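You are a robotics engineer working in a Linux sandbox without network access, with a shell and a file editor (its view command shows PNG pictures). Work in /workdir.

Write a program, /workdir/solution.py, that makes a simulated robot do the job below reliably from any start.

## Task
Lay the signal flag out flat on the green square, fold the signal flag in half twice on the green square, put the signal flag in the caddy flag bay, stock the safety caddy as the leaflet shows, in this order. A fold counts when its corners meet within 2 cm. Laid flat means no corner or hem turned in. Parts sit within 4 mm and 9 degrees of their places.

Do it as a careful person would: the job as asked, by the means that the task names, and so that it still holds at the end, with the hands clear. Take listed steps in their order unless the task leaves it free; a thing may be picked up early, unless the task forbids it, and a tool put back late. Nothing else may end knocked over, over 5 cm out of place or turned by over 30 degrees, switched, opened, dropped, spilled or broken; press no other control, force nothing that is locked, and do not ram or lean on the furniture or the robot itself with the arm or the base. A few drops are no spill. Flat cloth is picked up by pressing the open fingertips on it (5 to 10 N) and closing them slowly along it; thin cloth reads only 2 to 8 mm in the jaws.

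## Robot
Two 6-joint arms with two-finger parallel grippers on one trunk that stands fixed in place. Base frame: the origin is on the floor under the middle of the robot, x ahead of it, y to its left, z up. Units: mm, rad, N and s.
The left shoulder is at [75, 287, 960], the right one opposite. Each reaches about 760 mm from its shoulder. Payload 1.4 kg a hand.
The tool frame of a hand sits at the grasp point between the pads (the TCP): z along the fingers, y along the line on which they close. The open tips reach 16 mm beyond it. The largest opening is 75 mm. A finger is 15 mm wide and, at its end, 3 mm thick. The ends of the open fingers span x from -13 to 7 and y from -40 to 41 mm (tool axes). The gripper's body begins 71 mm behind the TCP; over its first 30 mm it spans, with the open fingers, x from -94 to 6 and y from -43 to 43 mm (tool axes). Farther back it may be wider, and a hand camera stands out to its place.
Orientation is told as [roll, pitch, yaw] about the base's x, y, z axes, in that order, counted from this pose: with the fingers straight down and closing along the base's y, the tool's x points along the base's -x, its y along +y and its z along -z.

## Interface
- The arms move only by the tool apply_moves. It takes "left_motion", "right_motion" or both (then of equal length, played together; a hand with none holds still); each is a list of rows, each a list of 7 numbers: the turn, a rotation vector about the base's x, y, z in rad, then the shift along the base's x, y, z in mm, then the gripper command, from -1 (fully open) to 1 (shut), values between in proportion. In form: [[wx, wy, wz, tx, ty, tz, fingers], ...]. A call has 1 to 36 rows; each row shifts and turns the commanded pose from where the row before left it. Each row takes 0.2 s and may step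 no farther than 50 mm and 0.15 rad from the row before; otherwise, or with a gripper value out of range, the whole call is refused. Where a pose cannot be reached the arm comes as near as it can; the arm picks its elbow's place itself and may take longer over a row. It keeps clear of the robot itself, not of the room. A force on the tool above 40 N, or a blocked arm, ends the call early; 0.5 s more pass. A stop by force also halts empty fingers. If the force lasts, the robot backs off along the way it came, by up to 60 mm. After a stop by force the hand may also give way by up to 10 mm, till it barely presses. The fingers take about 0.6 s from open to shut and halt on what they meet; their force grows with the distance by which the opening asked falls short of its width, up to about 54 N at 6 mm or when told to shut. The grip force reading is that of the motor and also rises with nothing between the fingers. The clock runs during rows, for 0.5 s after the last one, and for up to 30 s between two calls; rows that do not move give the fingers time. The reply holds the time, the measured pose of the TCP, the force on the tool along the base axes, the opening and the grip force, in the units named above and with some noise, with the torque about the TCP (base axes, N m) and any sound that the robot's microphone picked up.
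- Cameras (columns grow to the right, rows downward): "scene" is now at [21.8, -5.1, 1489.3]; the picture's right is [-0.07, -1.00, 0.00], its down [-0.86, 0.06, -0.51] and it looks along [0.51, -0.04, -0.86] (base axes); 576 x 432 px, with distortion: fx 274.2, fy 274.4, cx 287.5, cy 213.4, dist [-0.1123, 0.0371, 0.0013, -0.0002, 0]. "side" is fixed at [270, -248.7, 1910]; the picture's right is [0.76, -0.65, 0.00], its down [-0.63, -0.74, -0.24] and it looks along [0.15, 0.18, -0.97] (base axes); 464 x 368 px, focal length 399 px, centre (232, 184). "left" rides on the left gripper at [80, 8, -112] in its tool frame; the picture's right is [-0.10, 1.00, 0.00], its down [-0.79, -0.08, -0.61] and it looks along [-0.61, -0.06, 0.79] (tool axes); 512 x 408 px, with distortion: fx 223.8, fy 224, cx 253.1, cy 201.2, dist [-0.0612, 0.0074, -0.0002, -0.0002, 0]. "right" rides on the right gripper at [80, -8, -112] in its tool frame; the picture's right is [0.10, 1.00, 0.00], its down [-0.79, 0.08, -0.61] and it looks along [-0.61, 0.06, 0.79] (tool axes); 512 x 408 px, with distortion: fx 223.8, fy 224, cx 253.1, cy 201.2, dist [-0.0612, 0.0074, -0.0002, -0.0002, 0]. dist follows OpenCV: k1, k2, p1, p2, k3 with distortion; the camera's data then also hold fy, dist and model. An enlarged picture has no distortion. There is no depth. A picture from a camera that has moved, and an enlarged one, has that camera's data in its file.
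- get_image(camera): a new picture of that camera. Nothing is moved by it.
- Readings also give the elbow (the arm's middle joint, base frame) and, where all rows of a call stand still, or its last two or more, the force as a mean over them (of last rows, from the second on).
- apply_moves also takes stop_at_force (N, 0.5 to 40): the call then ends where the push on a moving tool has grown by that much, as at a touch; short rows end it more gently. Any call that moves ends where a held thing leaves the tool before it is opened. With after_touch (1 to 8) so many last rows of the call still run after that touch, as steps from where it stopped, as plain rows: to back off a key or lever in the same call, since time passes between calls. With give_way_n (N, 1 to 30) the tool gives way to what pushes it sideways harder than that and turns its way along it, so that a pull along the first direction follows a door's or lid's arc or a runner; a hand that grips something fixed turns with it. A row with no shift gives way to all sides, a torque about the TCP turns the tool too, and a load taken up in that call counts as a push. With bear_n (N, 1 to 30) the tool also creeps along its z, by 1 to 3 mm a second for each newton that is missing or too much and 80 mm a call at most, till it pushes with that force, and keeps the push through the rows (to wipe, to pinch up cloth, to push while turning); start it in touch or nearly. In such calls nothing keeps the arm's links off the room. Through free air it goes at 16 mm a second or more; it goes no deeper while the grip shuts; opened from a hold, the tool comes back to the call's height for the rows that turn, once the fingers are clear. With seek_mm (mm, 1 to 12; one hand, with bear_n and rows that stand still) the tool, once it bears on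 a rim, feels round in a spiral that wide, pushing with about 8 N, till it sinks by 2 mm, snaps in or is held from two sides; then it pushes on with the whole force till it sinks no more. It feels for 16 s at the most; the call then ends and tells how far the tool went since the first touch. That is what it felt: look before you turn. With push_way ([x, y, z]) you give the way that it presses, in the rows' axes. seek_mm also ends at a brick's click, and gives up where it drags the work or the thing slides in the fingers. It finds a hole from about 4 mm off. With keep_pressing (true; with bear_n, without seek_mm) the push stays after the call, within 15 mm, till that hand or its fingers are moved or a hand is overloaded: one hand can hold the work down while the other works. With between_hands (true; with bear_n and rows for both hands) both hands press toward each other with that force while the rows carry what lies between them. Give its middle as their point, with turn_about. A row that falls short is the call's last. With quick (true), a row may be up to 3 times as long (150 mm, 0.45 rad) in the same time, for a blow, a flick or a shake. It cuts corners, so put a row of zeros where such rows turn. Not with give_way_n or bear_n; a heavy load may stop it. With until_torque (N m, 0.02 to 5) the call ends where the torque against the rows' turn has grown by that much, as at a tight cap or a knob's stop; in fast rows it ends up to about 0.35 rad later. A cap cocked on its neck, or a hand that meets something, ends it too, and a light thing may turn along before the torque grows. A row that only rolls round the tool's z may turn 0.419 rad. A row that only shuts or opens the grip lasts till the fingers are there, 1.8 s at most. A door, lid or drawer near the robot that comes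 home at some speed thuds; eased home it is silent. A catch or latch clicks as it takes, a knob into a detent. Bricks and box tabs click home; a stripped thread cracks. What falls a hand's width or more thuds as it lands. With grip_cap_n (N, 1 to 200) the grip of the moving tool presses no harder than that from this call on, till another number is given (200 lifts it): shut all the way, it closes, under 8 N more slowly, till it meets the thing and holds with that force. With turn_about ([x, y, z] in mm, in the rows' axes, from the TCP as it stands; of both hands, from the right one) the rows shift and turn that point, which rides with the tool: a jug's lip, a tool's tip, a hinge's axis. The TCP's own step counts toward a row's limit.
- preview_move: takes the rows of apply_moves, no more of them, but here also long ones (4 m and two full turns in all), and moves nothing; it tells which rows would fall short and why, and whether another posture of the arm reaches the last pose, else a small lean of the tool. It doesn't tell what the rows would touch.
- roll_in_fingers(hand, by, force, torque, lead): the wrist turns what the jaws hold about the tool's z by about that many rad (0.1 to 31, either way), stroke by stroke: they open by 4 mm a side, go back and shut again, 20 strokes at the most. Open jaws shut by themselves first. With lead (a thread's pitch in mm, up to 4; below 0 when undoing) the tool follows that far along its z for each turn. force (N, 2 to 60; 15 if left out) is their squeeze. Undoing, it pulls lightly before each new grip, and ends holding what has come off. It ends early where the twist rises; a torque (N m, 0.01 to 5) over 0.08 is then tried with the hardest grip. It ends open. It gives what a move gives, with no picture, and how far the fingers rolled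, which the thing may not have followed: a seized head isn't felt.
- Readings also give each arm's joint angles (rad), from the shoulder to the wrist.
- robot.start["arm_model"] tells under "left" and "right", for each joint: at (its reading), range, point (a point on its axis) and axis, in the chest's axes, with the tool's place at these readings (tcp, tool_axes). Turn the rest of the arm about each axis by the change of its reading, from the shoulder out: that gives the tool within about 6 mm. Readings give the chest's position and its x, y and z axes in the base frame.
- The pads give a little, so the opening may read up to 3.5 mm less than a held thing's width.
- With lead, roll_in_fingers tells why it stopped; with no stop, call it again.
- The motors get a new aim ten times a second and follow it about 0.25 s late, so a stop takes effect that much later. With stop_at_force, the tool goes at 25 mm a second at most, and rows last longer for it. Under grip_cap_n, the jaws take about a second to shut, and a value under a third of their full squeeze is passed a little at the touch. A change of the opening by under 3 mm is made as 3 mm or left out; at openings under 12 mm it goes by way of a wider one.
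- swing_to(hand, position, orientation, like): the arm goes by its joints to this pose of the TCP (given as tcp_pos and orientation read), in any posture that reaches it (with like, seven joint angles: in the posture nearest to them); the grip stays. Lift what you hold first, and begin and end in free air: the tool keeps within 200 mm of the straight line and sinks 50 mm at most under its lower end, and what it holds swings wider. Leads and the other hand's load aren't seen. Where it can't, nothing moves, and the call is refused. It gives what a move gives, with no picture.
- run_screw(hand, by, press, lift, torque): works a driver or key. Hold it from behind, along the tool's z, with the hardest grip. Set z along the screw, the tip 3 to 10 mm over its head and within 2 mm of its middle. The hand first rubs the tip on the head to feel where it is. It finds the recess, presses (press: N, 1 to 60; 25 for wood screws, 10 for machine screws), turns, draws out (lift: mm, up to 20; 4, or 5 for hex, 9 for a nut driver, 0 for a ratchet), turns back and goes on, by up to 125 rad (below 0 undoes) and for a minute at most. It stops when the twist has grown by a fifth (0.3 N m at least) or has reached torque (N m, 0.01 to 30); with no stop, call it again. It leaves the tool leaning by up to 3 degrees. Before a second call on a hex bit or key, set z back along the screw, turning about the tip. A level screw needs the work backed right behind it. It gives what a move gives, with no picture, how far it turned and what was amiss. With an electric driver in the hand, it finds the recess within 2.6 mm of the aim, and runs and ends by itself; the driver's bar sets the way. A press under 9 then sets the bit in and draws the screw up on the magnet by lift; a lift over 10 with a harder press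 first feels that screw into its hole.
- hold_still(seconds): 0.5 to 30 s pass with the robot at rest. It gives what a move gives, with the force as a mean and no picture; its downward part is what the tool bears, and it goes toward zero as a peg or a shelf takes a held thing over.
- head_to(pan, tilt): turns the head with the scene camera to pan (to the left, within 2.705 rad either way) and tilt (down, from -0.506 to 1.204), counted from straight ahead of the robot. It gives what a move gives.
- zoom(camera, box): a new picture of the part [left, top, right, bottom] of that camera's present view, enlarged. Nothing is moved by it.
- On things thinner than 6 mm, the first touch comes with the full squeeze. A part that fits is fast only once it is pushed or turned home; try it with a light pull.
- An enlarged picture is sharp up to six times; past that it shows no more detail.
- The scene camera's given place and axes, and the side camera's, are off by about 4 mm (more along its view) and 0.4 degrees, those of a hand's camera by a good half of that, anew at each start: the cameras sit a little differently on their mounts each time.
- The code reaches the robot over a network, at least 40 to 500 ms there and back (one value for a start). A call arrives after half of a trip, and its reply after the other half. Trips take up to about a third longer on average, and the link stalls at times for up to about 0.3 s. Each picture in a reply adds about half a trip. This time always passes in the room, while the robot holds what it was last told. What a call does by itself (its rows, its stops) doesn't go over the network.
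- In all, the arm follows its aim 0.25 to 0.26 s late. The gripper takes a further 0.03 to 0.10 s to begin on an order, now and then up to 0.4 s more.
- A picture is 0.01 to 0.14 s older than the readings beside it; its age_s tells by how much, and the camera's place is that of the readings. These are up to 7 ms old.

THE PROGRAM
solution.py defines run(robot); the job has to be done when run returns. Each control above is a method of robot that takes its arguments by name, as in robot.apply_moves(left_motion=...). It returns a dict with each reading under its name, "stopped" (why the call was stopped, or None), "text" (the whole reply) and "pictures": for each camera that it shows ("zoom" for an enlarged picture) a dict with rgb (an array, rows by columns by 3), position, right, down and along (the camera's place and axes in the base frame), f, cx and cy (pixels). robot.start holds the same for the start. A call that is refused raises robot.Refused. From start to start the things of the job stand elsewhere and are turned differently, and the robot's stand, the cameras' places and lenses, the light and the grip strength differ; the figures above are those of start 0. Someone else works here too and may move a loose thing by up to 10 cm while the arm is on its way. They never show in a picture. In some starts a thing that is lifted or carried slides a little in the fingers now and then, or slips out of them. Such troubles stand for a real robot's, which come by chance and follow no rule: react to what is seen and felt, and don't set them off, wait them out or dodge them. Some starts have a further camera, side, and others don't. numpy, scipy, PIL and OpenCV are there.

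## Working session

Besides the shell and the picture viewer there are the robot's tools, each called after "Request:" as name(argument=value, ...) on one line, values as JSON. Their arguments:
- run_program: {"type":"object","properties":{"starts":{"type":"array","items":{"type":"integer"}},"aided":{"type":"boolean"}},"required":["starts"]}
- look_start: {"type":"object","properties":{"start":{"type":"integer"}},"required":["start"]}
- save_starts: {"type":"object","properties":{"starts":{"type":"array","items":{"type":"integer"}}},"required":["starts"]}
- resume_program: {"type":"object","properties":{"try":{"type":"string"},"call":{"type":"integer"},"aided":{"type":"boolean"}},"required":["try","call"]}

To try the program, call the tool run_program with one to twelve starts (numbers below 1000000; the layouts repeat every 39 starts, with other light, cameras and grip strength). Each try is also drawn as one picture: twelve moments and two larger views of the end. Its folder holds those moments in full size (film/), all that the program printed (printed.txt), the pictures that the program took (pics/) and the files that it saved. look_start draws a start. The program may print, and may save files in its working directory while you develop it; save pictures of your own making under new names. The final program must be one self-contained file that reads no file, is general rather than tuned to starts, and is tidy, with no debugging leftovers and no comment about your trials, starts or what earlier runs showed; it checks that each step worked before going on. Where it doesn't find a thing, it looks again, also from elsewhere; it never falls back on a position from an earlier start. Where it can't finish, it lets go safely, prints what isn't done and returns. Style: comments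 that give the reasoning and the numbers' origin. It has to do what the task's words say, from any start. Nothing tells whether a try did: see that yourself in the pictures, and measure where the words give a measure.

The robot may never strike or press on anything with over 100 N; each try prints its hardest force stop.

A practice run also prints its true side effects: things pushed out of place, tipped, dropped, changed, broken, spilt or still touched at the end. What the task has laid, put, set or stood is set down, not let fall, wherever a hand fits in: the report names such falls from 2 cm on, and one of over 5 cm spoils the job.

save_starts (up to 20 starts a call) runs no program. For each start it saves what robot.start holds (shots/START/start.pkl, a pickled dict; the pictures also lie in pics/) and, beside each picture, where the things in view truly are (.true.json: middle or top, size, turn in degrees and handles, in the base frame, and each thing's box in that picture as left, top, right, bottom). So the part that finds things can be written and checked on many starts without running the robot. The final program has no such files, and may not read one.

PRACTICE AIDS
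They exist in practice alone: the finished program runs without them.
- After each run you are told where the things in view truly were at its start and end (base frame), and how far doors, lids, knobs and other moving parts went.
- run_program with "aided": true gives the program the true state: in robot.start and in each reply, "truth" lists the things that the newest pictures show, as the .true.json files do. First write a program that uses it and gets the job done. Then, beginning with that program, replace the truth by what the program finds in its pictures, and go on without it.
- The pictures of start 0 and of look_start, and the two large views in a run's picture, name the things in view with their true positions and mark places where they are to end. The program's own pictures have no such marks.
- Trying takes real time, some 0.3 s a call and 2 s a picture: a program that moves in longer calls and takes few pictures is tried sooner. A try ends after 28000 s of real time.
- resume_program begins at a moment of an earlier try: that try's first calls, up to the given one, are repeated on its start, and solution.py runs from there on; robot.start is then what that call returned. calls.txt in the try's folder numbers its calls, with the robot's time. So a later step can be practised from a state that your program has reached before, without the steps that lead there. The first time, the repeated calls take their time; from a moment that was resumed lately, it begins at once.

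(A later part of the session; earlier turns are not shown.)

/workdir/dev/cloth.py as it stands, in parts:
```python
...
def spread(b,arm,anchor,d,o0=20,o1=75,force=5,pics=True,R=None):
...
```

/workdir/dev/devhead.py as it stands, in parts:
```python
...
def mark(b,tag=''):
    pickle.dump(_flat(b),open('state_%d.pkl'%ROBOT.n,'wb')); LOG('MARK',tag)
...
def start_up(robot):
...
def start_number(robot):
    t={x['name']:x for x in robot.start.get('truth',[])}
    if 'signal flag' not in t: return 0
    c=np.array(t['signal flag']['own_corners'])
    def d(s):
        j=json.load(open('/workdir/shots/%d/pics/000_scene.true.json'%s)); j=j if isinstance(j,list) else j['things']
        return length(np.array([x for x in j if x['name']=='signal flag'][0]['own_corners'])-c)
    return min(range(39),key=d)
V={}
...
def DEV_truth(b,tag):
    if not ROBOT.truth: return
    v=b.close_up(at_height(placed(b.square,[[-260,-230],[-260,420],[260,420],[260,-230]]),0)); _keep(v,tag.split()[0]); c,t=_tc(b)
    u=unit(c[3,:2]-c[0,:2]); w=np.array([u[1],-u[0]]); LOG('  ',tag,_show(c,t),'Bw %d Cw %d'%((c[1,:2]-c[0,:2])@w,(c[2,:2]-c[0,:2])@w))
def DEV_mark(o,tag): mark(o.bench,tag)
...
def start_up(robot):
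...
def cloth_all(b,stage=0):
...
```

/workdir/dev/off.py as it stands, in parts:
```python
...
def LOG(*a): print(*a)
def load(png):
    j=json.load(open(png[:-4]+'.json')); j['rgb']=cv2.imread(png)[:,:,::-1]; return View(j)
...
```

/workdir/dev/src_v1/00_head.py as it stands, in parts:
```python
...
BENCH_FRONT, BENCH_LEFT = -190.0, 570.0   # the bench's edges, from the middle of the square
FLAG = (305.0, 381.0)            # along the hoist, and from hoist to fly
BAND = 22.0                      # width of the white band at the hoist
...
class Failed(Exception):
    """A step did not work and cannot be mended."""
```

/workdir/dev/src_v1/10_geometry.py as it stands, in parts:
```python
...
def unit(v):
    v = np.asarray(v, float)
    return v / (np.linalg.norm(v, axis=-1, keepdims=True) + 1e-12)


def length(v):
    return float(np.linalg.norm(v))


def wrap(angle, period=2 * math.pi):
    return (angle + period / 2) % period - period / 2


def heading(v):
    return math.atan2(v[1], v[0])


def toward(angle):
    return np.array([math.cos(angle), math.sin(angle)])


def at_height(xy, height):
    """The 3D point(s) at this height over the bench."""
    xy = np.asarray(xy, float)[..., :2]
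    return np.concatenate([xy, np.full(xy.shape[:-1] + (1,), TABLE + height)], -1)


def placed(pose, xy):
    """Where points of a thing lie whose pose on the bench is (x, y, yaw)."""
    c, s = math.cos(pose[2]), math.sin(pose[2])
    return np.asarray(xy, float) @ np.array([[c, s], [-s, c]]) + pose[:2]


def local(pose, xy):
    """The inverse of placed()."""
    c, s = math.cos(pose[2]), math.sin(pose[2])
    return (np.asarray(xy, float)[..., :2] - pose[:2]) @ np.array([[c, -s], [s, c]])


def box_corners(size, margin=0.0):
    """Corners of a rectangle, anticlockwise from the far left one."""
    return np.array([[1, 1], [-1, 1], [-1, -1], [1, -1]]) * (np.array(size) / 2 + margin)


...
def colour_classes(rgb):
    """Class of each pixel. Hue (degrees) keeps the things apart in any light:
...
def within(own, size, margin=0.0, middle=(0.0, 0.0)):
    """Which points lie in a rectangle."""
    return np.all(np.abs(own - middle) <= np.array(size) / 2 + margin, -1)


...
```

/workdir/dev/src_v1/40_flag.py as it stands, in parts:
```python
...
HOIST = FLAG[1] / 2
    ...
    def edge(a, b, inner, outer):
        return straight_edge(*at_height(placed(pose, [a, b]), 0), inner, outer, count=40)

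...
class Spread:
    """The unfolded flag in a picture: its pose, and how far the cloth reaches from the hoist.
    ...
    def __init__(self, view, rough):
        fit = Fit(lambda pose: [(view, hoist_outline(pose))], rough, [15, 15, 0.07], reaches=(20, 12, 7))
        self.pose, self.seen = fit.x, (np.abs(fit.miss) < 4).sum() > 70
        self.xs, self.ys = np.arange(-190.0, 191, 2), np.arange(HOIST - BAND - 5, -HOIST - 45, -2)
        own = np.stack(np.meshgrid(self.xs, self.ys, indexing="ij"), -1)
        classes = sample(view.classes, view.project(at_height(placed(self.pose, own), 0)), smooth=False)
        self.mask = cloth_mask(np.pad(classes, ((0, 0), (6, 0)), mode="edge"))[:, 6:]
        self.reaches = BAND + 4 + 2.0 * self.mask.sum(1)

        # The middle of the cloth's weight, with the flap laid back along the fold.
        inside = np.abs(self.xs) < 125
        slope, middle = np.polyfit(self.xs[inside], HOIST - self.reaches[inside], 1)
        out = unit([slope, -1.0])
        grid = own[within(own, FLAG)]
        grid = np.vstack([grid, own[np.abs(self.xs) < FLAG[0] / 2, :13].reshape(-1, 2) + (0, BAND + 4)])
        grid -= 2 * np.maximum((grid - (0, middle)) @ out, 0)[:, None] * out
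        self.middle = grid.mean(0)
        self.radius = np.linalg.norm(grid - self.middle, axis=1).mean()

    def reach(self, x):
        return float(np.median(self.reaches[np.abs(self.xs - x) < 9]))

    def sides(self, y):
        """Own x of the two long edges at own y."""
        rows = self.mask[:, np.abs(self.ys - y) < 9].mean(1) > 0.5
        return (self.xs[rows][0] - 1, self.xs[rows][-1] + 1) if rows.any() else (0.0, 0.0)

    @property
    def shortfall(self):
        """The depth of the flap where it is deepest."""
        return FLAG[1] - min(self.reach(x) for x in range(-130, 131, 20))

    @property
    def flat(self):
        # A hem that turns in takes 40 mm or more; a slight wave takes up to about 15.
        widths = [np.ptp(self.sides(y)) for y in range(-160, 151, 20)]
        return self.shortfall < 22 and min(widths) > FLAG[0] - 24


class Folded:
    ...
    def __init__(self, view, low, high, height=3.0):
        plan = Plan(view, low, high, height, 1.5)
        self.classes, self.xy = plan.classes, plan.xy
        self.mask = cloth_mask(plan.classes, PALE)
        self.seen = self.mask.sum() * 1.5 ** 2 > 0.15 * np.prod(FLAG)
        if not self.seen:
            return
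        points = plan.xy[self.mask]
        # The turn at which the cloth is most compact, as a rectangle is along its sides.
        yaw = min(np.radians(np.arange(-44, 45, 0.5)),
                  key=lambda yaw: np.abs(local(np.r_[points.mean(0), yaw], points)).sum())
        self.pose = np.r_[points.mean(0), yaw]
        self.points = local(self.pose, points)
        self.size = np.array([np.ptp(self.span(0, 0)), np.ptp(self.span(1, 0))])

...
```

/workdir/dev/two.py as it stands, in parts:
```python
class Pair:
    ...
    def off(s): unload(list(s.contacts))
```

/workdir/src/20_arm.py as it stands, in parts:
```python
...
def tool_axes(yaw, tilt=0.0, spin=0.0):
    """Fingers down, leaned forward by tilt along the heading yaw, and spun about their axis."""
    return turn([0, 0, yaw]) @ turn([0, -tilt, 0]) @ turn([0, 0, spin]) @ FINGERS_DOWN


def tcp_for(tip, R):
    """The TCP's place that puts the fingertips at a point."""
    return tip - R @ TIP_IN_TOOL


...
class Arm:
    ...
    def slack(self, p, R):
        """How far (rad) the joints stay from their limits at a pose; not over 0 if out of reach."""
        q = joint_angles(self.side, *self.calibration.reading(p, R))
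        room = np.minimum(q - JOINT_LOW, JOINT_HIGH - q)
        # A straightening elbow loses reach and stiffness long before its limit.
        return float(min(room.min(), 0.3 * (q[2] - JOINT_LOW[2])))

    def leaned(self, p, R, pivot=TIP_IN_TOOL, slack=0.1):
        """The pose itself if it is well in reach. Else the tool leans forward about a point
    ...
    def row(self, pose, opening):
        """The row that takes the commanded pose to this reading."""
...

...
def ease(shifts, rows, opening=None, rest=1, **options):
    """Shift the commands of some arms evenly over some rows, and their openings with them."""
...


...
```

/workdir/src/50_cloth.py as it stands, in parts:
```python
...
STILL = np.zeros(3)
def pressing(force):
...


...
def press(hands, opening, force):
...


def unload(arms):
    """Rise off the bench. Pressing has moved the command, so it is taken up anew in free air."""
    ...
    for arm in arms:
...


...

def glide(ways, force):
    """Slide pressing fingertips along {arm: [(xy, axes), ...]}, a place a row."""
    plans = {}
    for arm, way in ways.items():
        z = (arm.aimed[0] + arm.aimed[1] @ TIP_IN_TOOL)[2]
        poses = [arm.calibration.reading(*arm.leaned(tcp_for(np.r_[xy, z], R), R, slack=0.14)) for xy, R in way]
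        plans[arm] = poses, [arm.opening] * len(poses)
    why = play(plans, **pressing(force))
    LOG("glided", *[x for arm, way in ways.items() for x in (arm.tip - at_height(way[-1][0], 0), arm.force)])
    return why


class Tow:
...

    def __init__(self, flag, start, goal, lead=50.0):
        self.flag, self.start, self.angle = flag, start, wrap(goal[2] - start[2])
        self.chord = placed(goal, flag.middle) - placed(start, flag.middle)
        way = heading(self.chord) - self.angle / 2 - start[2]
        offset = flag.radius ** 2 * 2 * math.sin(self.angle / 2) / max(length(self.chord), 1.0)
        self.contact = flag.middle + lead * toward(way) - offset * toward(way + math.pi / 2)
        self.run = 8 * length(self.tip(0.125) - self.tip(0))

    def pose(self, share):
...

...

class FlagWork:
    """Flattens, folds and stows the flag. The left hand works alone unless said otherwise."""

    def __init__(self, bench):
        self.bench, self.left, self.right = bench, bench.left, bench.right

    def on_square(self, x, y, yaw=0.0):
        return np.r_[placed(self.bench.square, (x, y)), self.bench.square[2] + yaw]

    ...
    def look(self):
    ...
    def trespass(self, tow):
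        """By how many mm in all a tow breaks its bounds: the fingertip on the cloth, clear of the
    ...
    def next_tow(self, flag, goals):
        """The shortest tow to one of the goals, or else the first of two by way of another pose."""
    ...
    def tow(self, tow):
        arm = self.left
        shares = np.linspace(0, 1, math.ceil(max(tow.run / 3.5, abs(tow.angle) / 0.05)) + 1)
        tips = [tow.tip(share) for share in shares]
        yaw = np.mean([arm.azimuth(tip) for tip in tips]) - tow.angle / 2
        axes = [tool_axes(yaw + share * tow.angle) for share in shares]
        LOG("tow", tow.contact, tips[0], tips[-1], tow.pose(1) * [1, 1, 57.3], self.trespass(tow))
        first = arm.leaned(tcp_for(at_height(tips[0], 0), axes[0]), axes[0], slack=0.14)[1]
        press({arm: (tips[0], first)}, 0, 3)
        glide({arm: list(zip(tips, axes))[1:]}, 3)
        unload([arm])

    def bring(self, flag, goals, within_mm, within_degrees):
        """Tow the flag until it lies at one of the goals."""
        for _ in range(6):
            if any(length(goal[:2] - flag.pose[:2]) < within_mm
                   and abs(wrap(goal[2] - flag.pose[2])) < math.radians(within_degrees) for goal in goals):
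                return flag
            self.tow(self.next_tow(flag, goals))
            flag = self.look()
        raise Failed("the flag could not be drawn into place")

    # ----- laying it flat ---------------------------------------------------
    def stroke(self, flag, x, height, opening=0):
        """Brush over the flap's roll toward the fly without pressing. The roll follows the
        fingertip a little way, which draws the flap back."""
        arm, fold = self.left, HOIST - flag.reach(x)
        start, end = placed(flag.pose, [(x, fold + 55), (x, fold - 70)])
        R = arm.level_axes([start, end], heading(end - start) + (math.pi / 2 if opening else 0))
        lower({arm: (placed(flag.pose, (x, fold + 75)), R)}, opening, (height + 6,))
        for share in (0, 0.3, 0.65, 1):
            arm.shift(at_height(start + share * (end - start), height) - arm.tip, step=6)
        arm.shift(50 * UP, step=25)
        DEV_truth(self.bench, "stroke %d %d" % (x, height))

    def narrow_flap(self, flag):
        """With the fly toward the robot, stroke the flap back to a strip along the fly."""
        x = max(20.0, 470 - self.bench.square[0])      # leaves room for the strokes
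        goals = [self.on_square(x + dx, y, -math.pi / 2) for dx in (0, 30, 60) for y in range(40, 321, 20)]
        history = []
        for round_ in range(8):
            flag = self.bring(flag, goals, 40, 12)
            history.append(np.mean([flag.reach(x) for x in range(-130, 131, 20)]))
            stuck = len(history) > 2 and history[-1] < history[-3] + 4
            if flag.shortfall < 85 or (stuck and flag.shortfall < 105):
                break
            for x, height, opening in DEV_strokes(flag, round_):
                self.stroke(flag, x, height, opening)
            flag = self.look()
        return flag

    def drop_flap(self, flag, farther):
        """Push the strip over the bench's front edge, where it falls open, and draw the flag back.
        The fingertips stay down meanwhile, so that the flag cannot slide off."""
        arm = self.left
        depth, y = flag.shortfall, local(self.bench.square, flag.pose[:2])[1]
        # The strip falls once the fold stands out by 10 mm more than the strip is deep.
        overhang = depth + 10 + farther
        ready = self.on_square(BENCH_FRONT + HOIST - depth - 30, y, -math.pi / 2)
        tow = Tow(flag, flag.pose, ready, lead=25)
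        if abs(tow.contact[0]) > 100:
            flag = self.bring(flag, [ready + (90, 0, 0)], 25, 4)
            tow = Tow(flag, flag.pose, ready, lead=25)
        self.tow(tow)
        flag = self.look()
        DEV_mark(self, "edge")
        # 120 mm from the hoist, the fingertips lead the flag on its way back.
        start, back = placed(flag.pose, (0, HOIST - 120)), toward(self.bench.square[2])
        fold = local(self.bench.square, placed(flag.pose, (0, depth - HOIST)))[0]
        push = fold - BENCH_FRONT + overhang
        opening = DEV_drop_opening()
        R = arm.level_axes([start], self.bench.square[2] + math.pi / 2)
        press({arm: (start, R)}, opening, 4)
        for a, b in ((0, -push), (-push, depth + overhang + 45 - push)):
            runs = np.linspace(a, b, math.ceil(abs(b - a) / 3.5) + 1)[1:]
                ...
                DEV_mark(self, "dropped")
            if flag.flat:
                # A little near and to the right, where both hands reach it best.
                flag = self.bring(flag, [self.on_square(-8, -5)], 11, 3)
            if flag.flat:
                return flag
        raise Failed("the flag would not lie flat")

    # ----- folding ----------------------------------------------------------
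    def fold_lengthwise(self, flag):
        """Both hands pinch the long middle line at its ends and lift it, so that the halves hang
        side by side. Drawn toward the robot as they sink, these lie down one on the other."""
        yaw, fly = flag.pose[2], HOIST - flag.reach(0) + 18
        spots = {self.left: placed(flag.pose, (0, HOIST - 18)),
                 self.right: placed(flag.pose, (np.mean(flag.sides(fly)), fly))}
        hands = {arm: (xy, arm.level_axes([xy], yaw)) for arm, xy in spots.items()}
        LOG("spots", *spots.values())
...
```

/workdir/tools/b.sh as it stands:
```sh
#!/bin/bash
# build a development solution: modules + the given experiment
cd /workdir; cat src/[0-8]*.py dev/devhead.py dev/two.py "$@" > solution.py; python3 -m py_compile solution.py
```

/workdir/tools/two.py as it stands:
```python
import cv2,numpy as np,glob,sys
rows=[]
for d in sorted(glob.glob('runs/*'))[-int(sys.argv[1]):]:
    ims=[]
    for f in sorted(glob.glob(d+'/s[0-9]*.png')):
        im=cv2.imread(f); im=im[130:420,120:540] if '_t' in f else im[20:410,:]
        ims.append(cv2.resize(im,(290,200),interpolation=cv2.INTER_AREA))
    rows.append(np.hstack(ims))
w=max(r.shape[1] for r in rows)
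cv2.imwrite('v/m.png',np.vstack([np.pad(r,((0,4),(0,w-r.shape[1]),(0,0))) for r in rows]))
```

View /workdir/v/m.png

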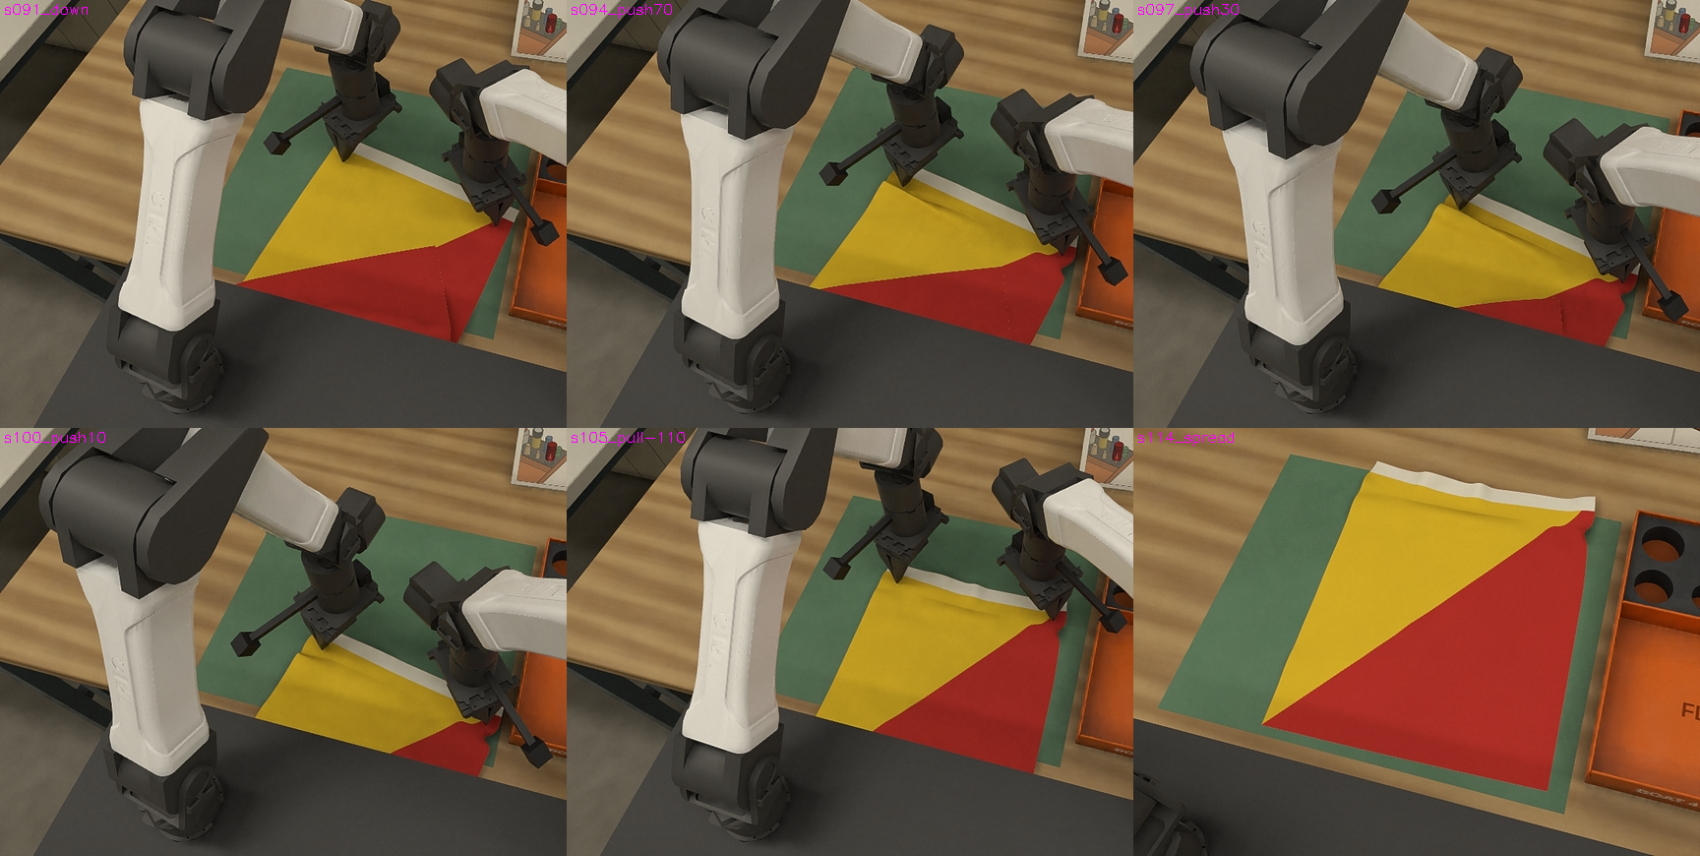

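```bash
cd /workdir; python3 - <<'E'
import re
s=open('src/50_cloth.py').read()
a=s.index("    # ----- laying it flat"); b=s.index("    # ----- folding")
s=s[:a]+'''    # ----- laying it flat ---------------------------------------------------
    def drop_flap(self, flag):
        """Push the flag over the bench's front edge until the flap falls open, and draw it back."""
        corner, yaw = flag.flap_corner, math.radians(V['skew'] - 90)

        def at_edge(inside):
            """The pose with the flap's corner so far inside the edge."""
            return self.on_square(BENCH_FRONT + inside - placed(np.array([0, 0, yaw]), corner)[0], -40, yaw)

        flag = self.bring(flag, [at_edge(150)], 25, 8)
        DEV_mark(self, "edge")
        inside = V['inside']
        y = corner[1] - inside + 70
        first = {self.left: (-110, y), self.right: (125, y + 25)} if V['two'] else {self.left: (0, y)}
        hold = Hold(flag.pose, first)
        hold.slide(at_edge(inside))
        hold.release()
        flag = self.look()
        y = min(corner[1] + V['behind'], HOIST - 20)
        hold = Hold(flag.pose, {self.left: (-128, y), self.right: (128, y)})
        hold.slide(at_edge(10), wider=V['wide'] / 2)
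        DEV_truth(self.bench, "push")
        hold.slide(at_edge(0))
        hold.wait(10)
        DEV_truth(self.bench, "hung")
        hold.slide(self.on_square(-200, -40, -math.pi / 2), wider=V['wide'] / 2)
        goals = [self.on_square(x, -40, -math.pi / 2) for x in range(20, -200, -10)]
        hold.slide(next(filter(hold.reaches, goals), goals[-1]), wider=V['wide'] / 2)
        DEV_truth(self.bench, "back")
        hold.release()

    def lay_flat(self):
        flag = self.look()
        for _ in range(2):
            if flag.shortfall > 45:
                self.drop_flap(flag)
                flag = self.look()
                DEV_mark(self, "dropped")
            # A little near and to the right, where both hands reach it best.
            flag = self.bring(flag, [self.on_square(-8, -5)], 11, 3)
            if flag.shortfall < 45:
                return flag
        raise Failed("the flag would not lie flat")

'''+s[b:]
s=s.replace('''class FlagWork:''','''class Hold:
    """Pressing fingertips on points of the flag, {arm: own xy}, that slide it about."""

    FORCE = 4.0
    YAWS = {"left": -0.5, "right": 0.7}     # the hands' cameras then stand away from each other

    def __init__(self, pose, contacts):
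        self.pose, self.contacts = pose, {arm: np.array(own, float) for arm, own in contacts.items()}
        self.yaws = {arm: self.YAWS[arm.side] - pose[2] for arm in contacts}
        press({arm: (xy, upright_pose(arm, xy, R)[1]) for arm, (xy, R) in self.hands(pose).items()}, 0, self.FORCE)

    def hands(self, pose):
        return {arm: (placed(pose, own), tool_axes(pose[2] + self.yaws[arm])) for arm, own in self.contacts.items()}

    def reaches(self, pose):
        """Whether the hands get there without leaning by over 42 degrees."""
        poses = {arm: upright_pose(arm, *spot) for arm, spot in self.hands(pose).items()}
        return all(-R[2, 2] > math.cos(math.radians(42)) and arm.slack(p, R) >= 0.14 for arm, (p, R) in poses.items())

    def slide(self, goal, wider=0.0):
        """Take the flag to a pose, 3.5 mm a row, while the fingertips draw apart a little."""
        start, before, after = self.pose, self.hands(self.pose), self.hands(goal)
        goal = np.r_[goal[:2], start[2] + wrap(goal[2] - start[2])]
        count = math.ceil(max(length(after[arm][0] - before[arm][0]) for arm in before) / 3.5 + 0.01)
        rows = []
        for k in range(1, count + 1):
            for own in self.contacts.values():
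                own[0] += np.sign(own[0]) * wider / 2 / count
            rows.append(self.hands(start + (goal - start) * k / count))
        self.pose = goal
        glide({arm: [row[arm] for row in rows] for arm in self.contacts}, self.FORCE)

    def wait(self, rows):
        ease(dict.fromkeys(self.contacts, STILL), rows, **pressing(self.FORCE))

    def release(self):
        unload(list(self.contacts))


class FlagWork:''')
s=s.replace('''def glide(ways, force):''','''def upright_pose(arm, xy, R):
    """The TCP's pose with the fingertips on the bench, leaning no more than a firm arm needs."""
    return arm.leaned(tcp_for(at_height(xy, 0), R), R, slack=0.14)


def glide(ways, force):''')
s=s.replace("first = arm.leaned(tcp_for(at_height(tips[0], 0), axes[0]), axes[0], slack=0.14)[1]\n        press({arm: (tips[0], first)}, 0, 3)","press({arm: (tips[0], upright_pose(arm, tips[0], axes[0])[1])}, 0, 3)")
s=s.replace("def __init__(self, flag, start, goal, lead=50.0):","def __init__(self, flag, start, goal):")
s=s.replace("        self.contact = flag.middle + lead * toward(way)","        # Cloth buckles when over about 100 mm of it are pushed ahead of the fingertip.\n        lead = 50.0 if flag.shortfall > 45 else np.clip(min(np.array(FLAG) / 2 / (np.abs(toward(way)) + 1e-9)) - 105, 50, V['lead'])\n        self.contact = flag.middle + lead * toward(way)")
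open('src/50_cloth.py','w').write(s)

s=open('src/40_flag.py').read()
s=s.replace('''        # The middle of the cloth's weight, with the flap laid back along the fold.
        inside = np.abs(self.xs) < 125
        slope, middle = np.polyfit(self.xs[inside], HOIST - self.reaches[inside], 1)
        out = unit([slope, -1.0])
        grid = own[within(own, FLAG)]
        grid = np.vstack([grid, own[np.abs(self.xs) < FLAG[0] / 2, :13].reshape(-1, 2) + (0, BAND + 4)])
        grid -= 2 * np.maximum((grid - (0, middle)) @ out, 0)[:, None] * out
        self.middle = grid.mean(0)
        self.radius = np.linalg.norm(grid - self.middle, axis=1).mean()
''','''        self.shortfall = FLAG[1] - min(self.reach(x) for x in range(-130, 131, 20))   # depth of the flap
        inside = np.abs(self.xs) < 125
        slope, middle = np.polyfit(self.xs[inside], HOIST - self.reaches[inside], 1)
        out = unit([slope, -1.0])

        def laid_back(points):
            return points - 2 * np.maximum((points - (0, middle)) @ out, 0)[:, None] * out

        self.flap_corner = max(laid_back(box_corners(FLAG)[2:]), key=lambda corner: corner[1])
        # The middle of the cloth's weight, and its mean distance from there.
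        grid = laid_back(np.stack(np.meshgrid(*[np.linspace(-0.49, 0.49, 50)] * 2), -1).reshape(-1, 2) * FLAG)
        self.middle = grid.mean(0)
        self.radius = np.linalg.norm(grid - self.middle, axis=1).mean()
''')
s=s.replace('''    @property
    def shortfall(self):
        """The depth of the flap where it is deepest."""
        return FLAG[1] - min(self.reach(x) for x in range(-130, 131, 20))

''','')
s=s.replace('''        # The turn at which the cloth is most compact, as a rectangle is along its sides.
        yaw = min(np.radians(np.arange(-44, 45, 0.5)),
                  key=lambda yaw: np.abs(local(np.r_[points.mean(0), yaw], points)).sum())
''','''        # Taken four times, the directions of a rectangle's sides all agree.
        slope = [ndimage.gaussian_filter(1.0 * self.mask, 4, order=order) for order in ((1, 0), (0, 1))]
        yaw = np.angle(((slope[0] + 1j * slope[1]) ** 4).sum()) / 4
''')
open('src/40_flag.py','w').write(s)
E
grep -n "shortfall" src/*.py | head -20; cat dev/t1.py | head -30; cat dev/off.py
```

```text
src/40_flag.py:66:        self.shortfall = FLAG[1] - min(self.reach(x) for x in range(-130, 131, 20))   # depth of the flap
src/40_flag.py:92:        return self.shortfall < 22 and min(widths) > FLAG[0] - 24
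src/50_cloth.py:91:        lead = 50.0 if flag.shortfall > 45 else np.clip(min(np.array(FLAG) / 2 / (np.abs(toward(way)) + 1e-9)) - 105, 50, V['lead'])
src/50_cloth.py:268:            if flag.shortfall > 45:
src/50_cloth.py:274:            if flag.shortfall < 45:
exec(open('/workdir/dev/off.py').read())
import pickle
class A: pass
def DEV_spread(*a): pass
for s in range(0,12):
    d,tr=pickle.load(open(sorted(glob.glob('/workdir/runs/116_start%d/s*spread.pkl'%s))[0],'rb')); f=sorted(glob.glob('/workdir/runs/116_start%d/s*spread.png'%s))[0]
    v=object.__new__(View); vars(v).update(d); v.rgb=np.ascontiguousarray(cv2.imread(f)[:,:,::-1]); v.classes=colour_classes(v.rgb); v.smooth=cv2.GaussianBlur(v.rgb.astype(np.float32),(0,0),.7)
    c=np.array(tr['signal flag']['own_corners']); u=unit(c[3,:2]-c[0,:2]); rough=np.r_[(c[0,:2]+c[3,:2])/2+HOIST*np.array([u[1],-u[0]]),heading(u)]
    flag=Spread(v,rough); b=A(); b.square=np.r_[tr['green square']['top'][:2],0]; b.left=b.right=None; w=FlagWork(b)
    skew=(0,-12,-23)[s%3]; pre=(290,235)[s//3%2]; yaw=math.radians(-90+skew)
    goal=w.on_square(BENCH_FRONT-placed(np.array([0,0,yaw]),(0,HOIST-pre))[0],-40,yaw)
    out=[]
    for k in range(3):
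        t=w.next_tow(flag,[goal]); flag.pose=t.pose(1); out.append('%s c%s tr%.0f run%.0f'%(np.round((flag.pose-b.square)*[1,1,57.3]),np.round(t.contact),w.trespass(t),t.run))
        if length(flag.pose-goal)<1: break
    print(s,b.square[:2],' | '.join(out))
"offline helpers"
import glob,json,pickle,sys,os
exec(''.join(open(f).read() for f in sorted(glob.glob('/workdir/src/[0-8]*.py'))))
np.set_printoptions(precision=1,suppress=True,linewidth=190)
def LOG(*a): print(*a)
def load(png):
    j=json.load(open(png[:-4]+'.json')); j['rgb']=cv2.imread(png)[:,:,::-1]; return View(j)
def truth(png): return {t['name']:t for t in (lambda j:j if isinstance(j,list) else j.get('things',j))(json.load(open(png[:-4]+'.true.json')))}
PAL=np.array([[0,0,0],[150,110,60],[255,128,0],[0,160,0],[60,60,60],[255,0,0],[255,255,0],[255,255,255],[0,0,255]],np.uint8)
```

```bash
cd /workdir; sed -i 's/ dev\/two.py//' tools/b.sh; cat > dev/e105.py <<'E'
def run(robot):
    n=start_number(robot); b=start_up(robot); LOG('start',n); mark(b,'ready')
    V.update(two=n%2,skew=(-8,-16)[n//2%2],inside=(110,90,90)[n//4%3],wide=(0,0,8)[n//4%3],behind=65,lead=(50,85)[(n+n//2)%2],bias=(5,7,9)[n%3],bite=(28,36)[n//3%2])
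    LOG('VARIANT',V)
    cloth_all(b)
E
tools/b.sh dev/e105.py; cat > dev/t2.py <<'E'
exec(open('/workdir/dev/off.py').read())
import pickle,time
class A: pass
V={'lead':85}
def pv(f):
    d,tr=pickle.load(open(f[:-4]+'.pkl','rb'))
    v=object.__new__(View); vars(v).update(d); v.rgb=np.ascontiguousarray(cv2.imread(f)[:,:,::-1]); v.classes=colour_classes(v.rgb); v.smooth=cv2.GaussianBlur(v.rgb.astype(np.float32),(0,0),.7)
    return v,tr
for s in (2,4,5,6,10,11):
  for f in [sorted(glob.glob('/workdir/runs/117_start%d/s*spread.png'%s))[k] for k in (0,-1)]:
    v,tr=pv(f)
    c=np.array(tr['signal flag']['own_corners']); u=unit(c[3,:2]-c[0,:2]); rough=np.r_[(c[0,:2]+c[3,:2])/2+HOIST*np.array([u[1],-u[0]]),heading(u)]
    flag=Spread(v,rough); b=A(); b.square=np.r_[tr['green square']['top'][:2],0]; b.left=b.right=None; w=FlagWork(b)
    out=[flag.flap_corner,flag.middle,flag.shortfall]
    if flag.shortfall<45:
      goal=w.on_square(-8,-5)
      for k in range(3):
        t0=time.time(); t=w.next_tow(flag,[goal]); flag.pose=t.pose(1); out.append('%s c%s tr%.0f run%.0f'%(np.round((flag.pose-b.square)*[1,1,57.3]),np.round(t.contact),w.trespass(t),t.run))
        if length(flag.pose-goal)<1: break
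    print(s,b.square[:2],*out)
E
python3 dev/t2.py
```

```text
2 [385.  65.] [52.8 95. ] [-10.1  28.9] 149.0
2 [385.  65.] [-151.4 -140.7] [0.  1.2] 25.0 [ 45. 114. -45.] c[-18. 118.] tr0 run236 [-8. -5. -0.] c[-103.  -80.] tr0 run224
4 [385. 215.] [ 50.7 102.3] [-10.8  31.1] 153.0
4 [385. 215.] [ 152.2 -149.4] [-0.  1.] 21.0 [ 43. 110. -45.] c[-19. 117.] tr0 run236 [-8. -5.  0.] c[-106.  -80.] tr0 run219
5 [485. 165.] [ 51.  102.8] [-10.8  31.3] 155.0
5 [485. 165.] [ 151.9 -128.8] [-0.   2.3] 31.0 [  2. 105. -45.] c[-27.  95.] tr0 run232 [-8. -5.  0.] c[ -88. -112.] tr0 run214
6 [435. 115.] [52.2 97.9] [-10.4  29.8] 151.0
6 [435. 115.] [-16.9 125. ] [-18.5  34.5] 185.0
10 [435. 165.] [ 50.9 101.8] [-10.7  30.9] 153.0
10 [435. 165.] [148.1 -97.2] [-0.2  4.1] 47.0
11 [385. 165.] [ 52.8 101.8] [-10.6  31.2] 153.0
11 [385. 165.] [ 147.7 -116.1] [-0.1  2. ] 37.0 [ 41. 111. -45.] c[-20. 117.] tr0 run238 [-8. -5. -0.] c[-105.  -81.] tr0 run220
```

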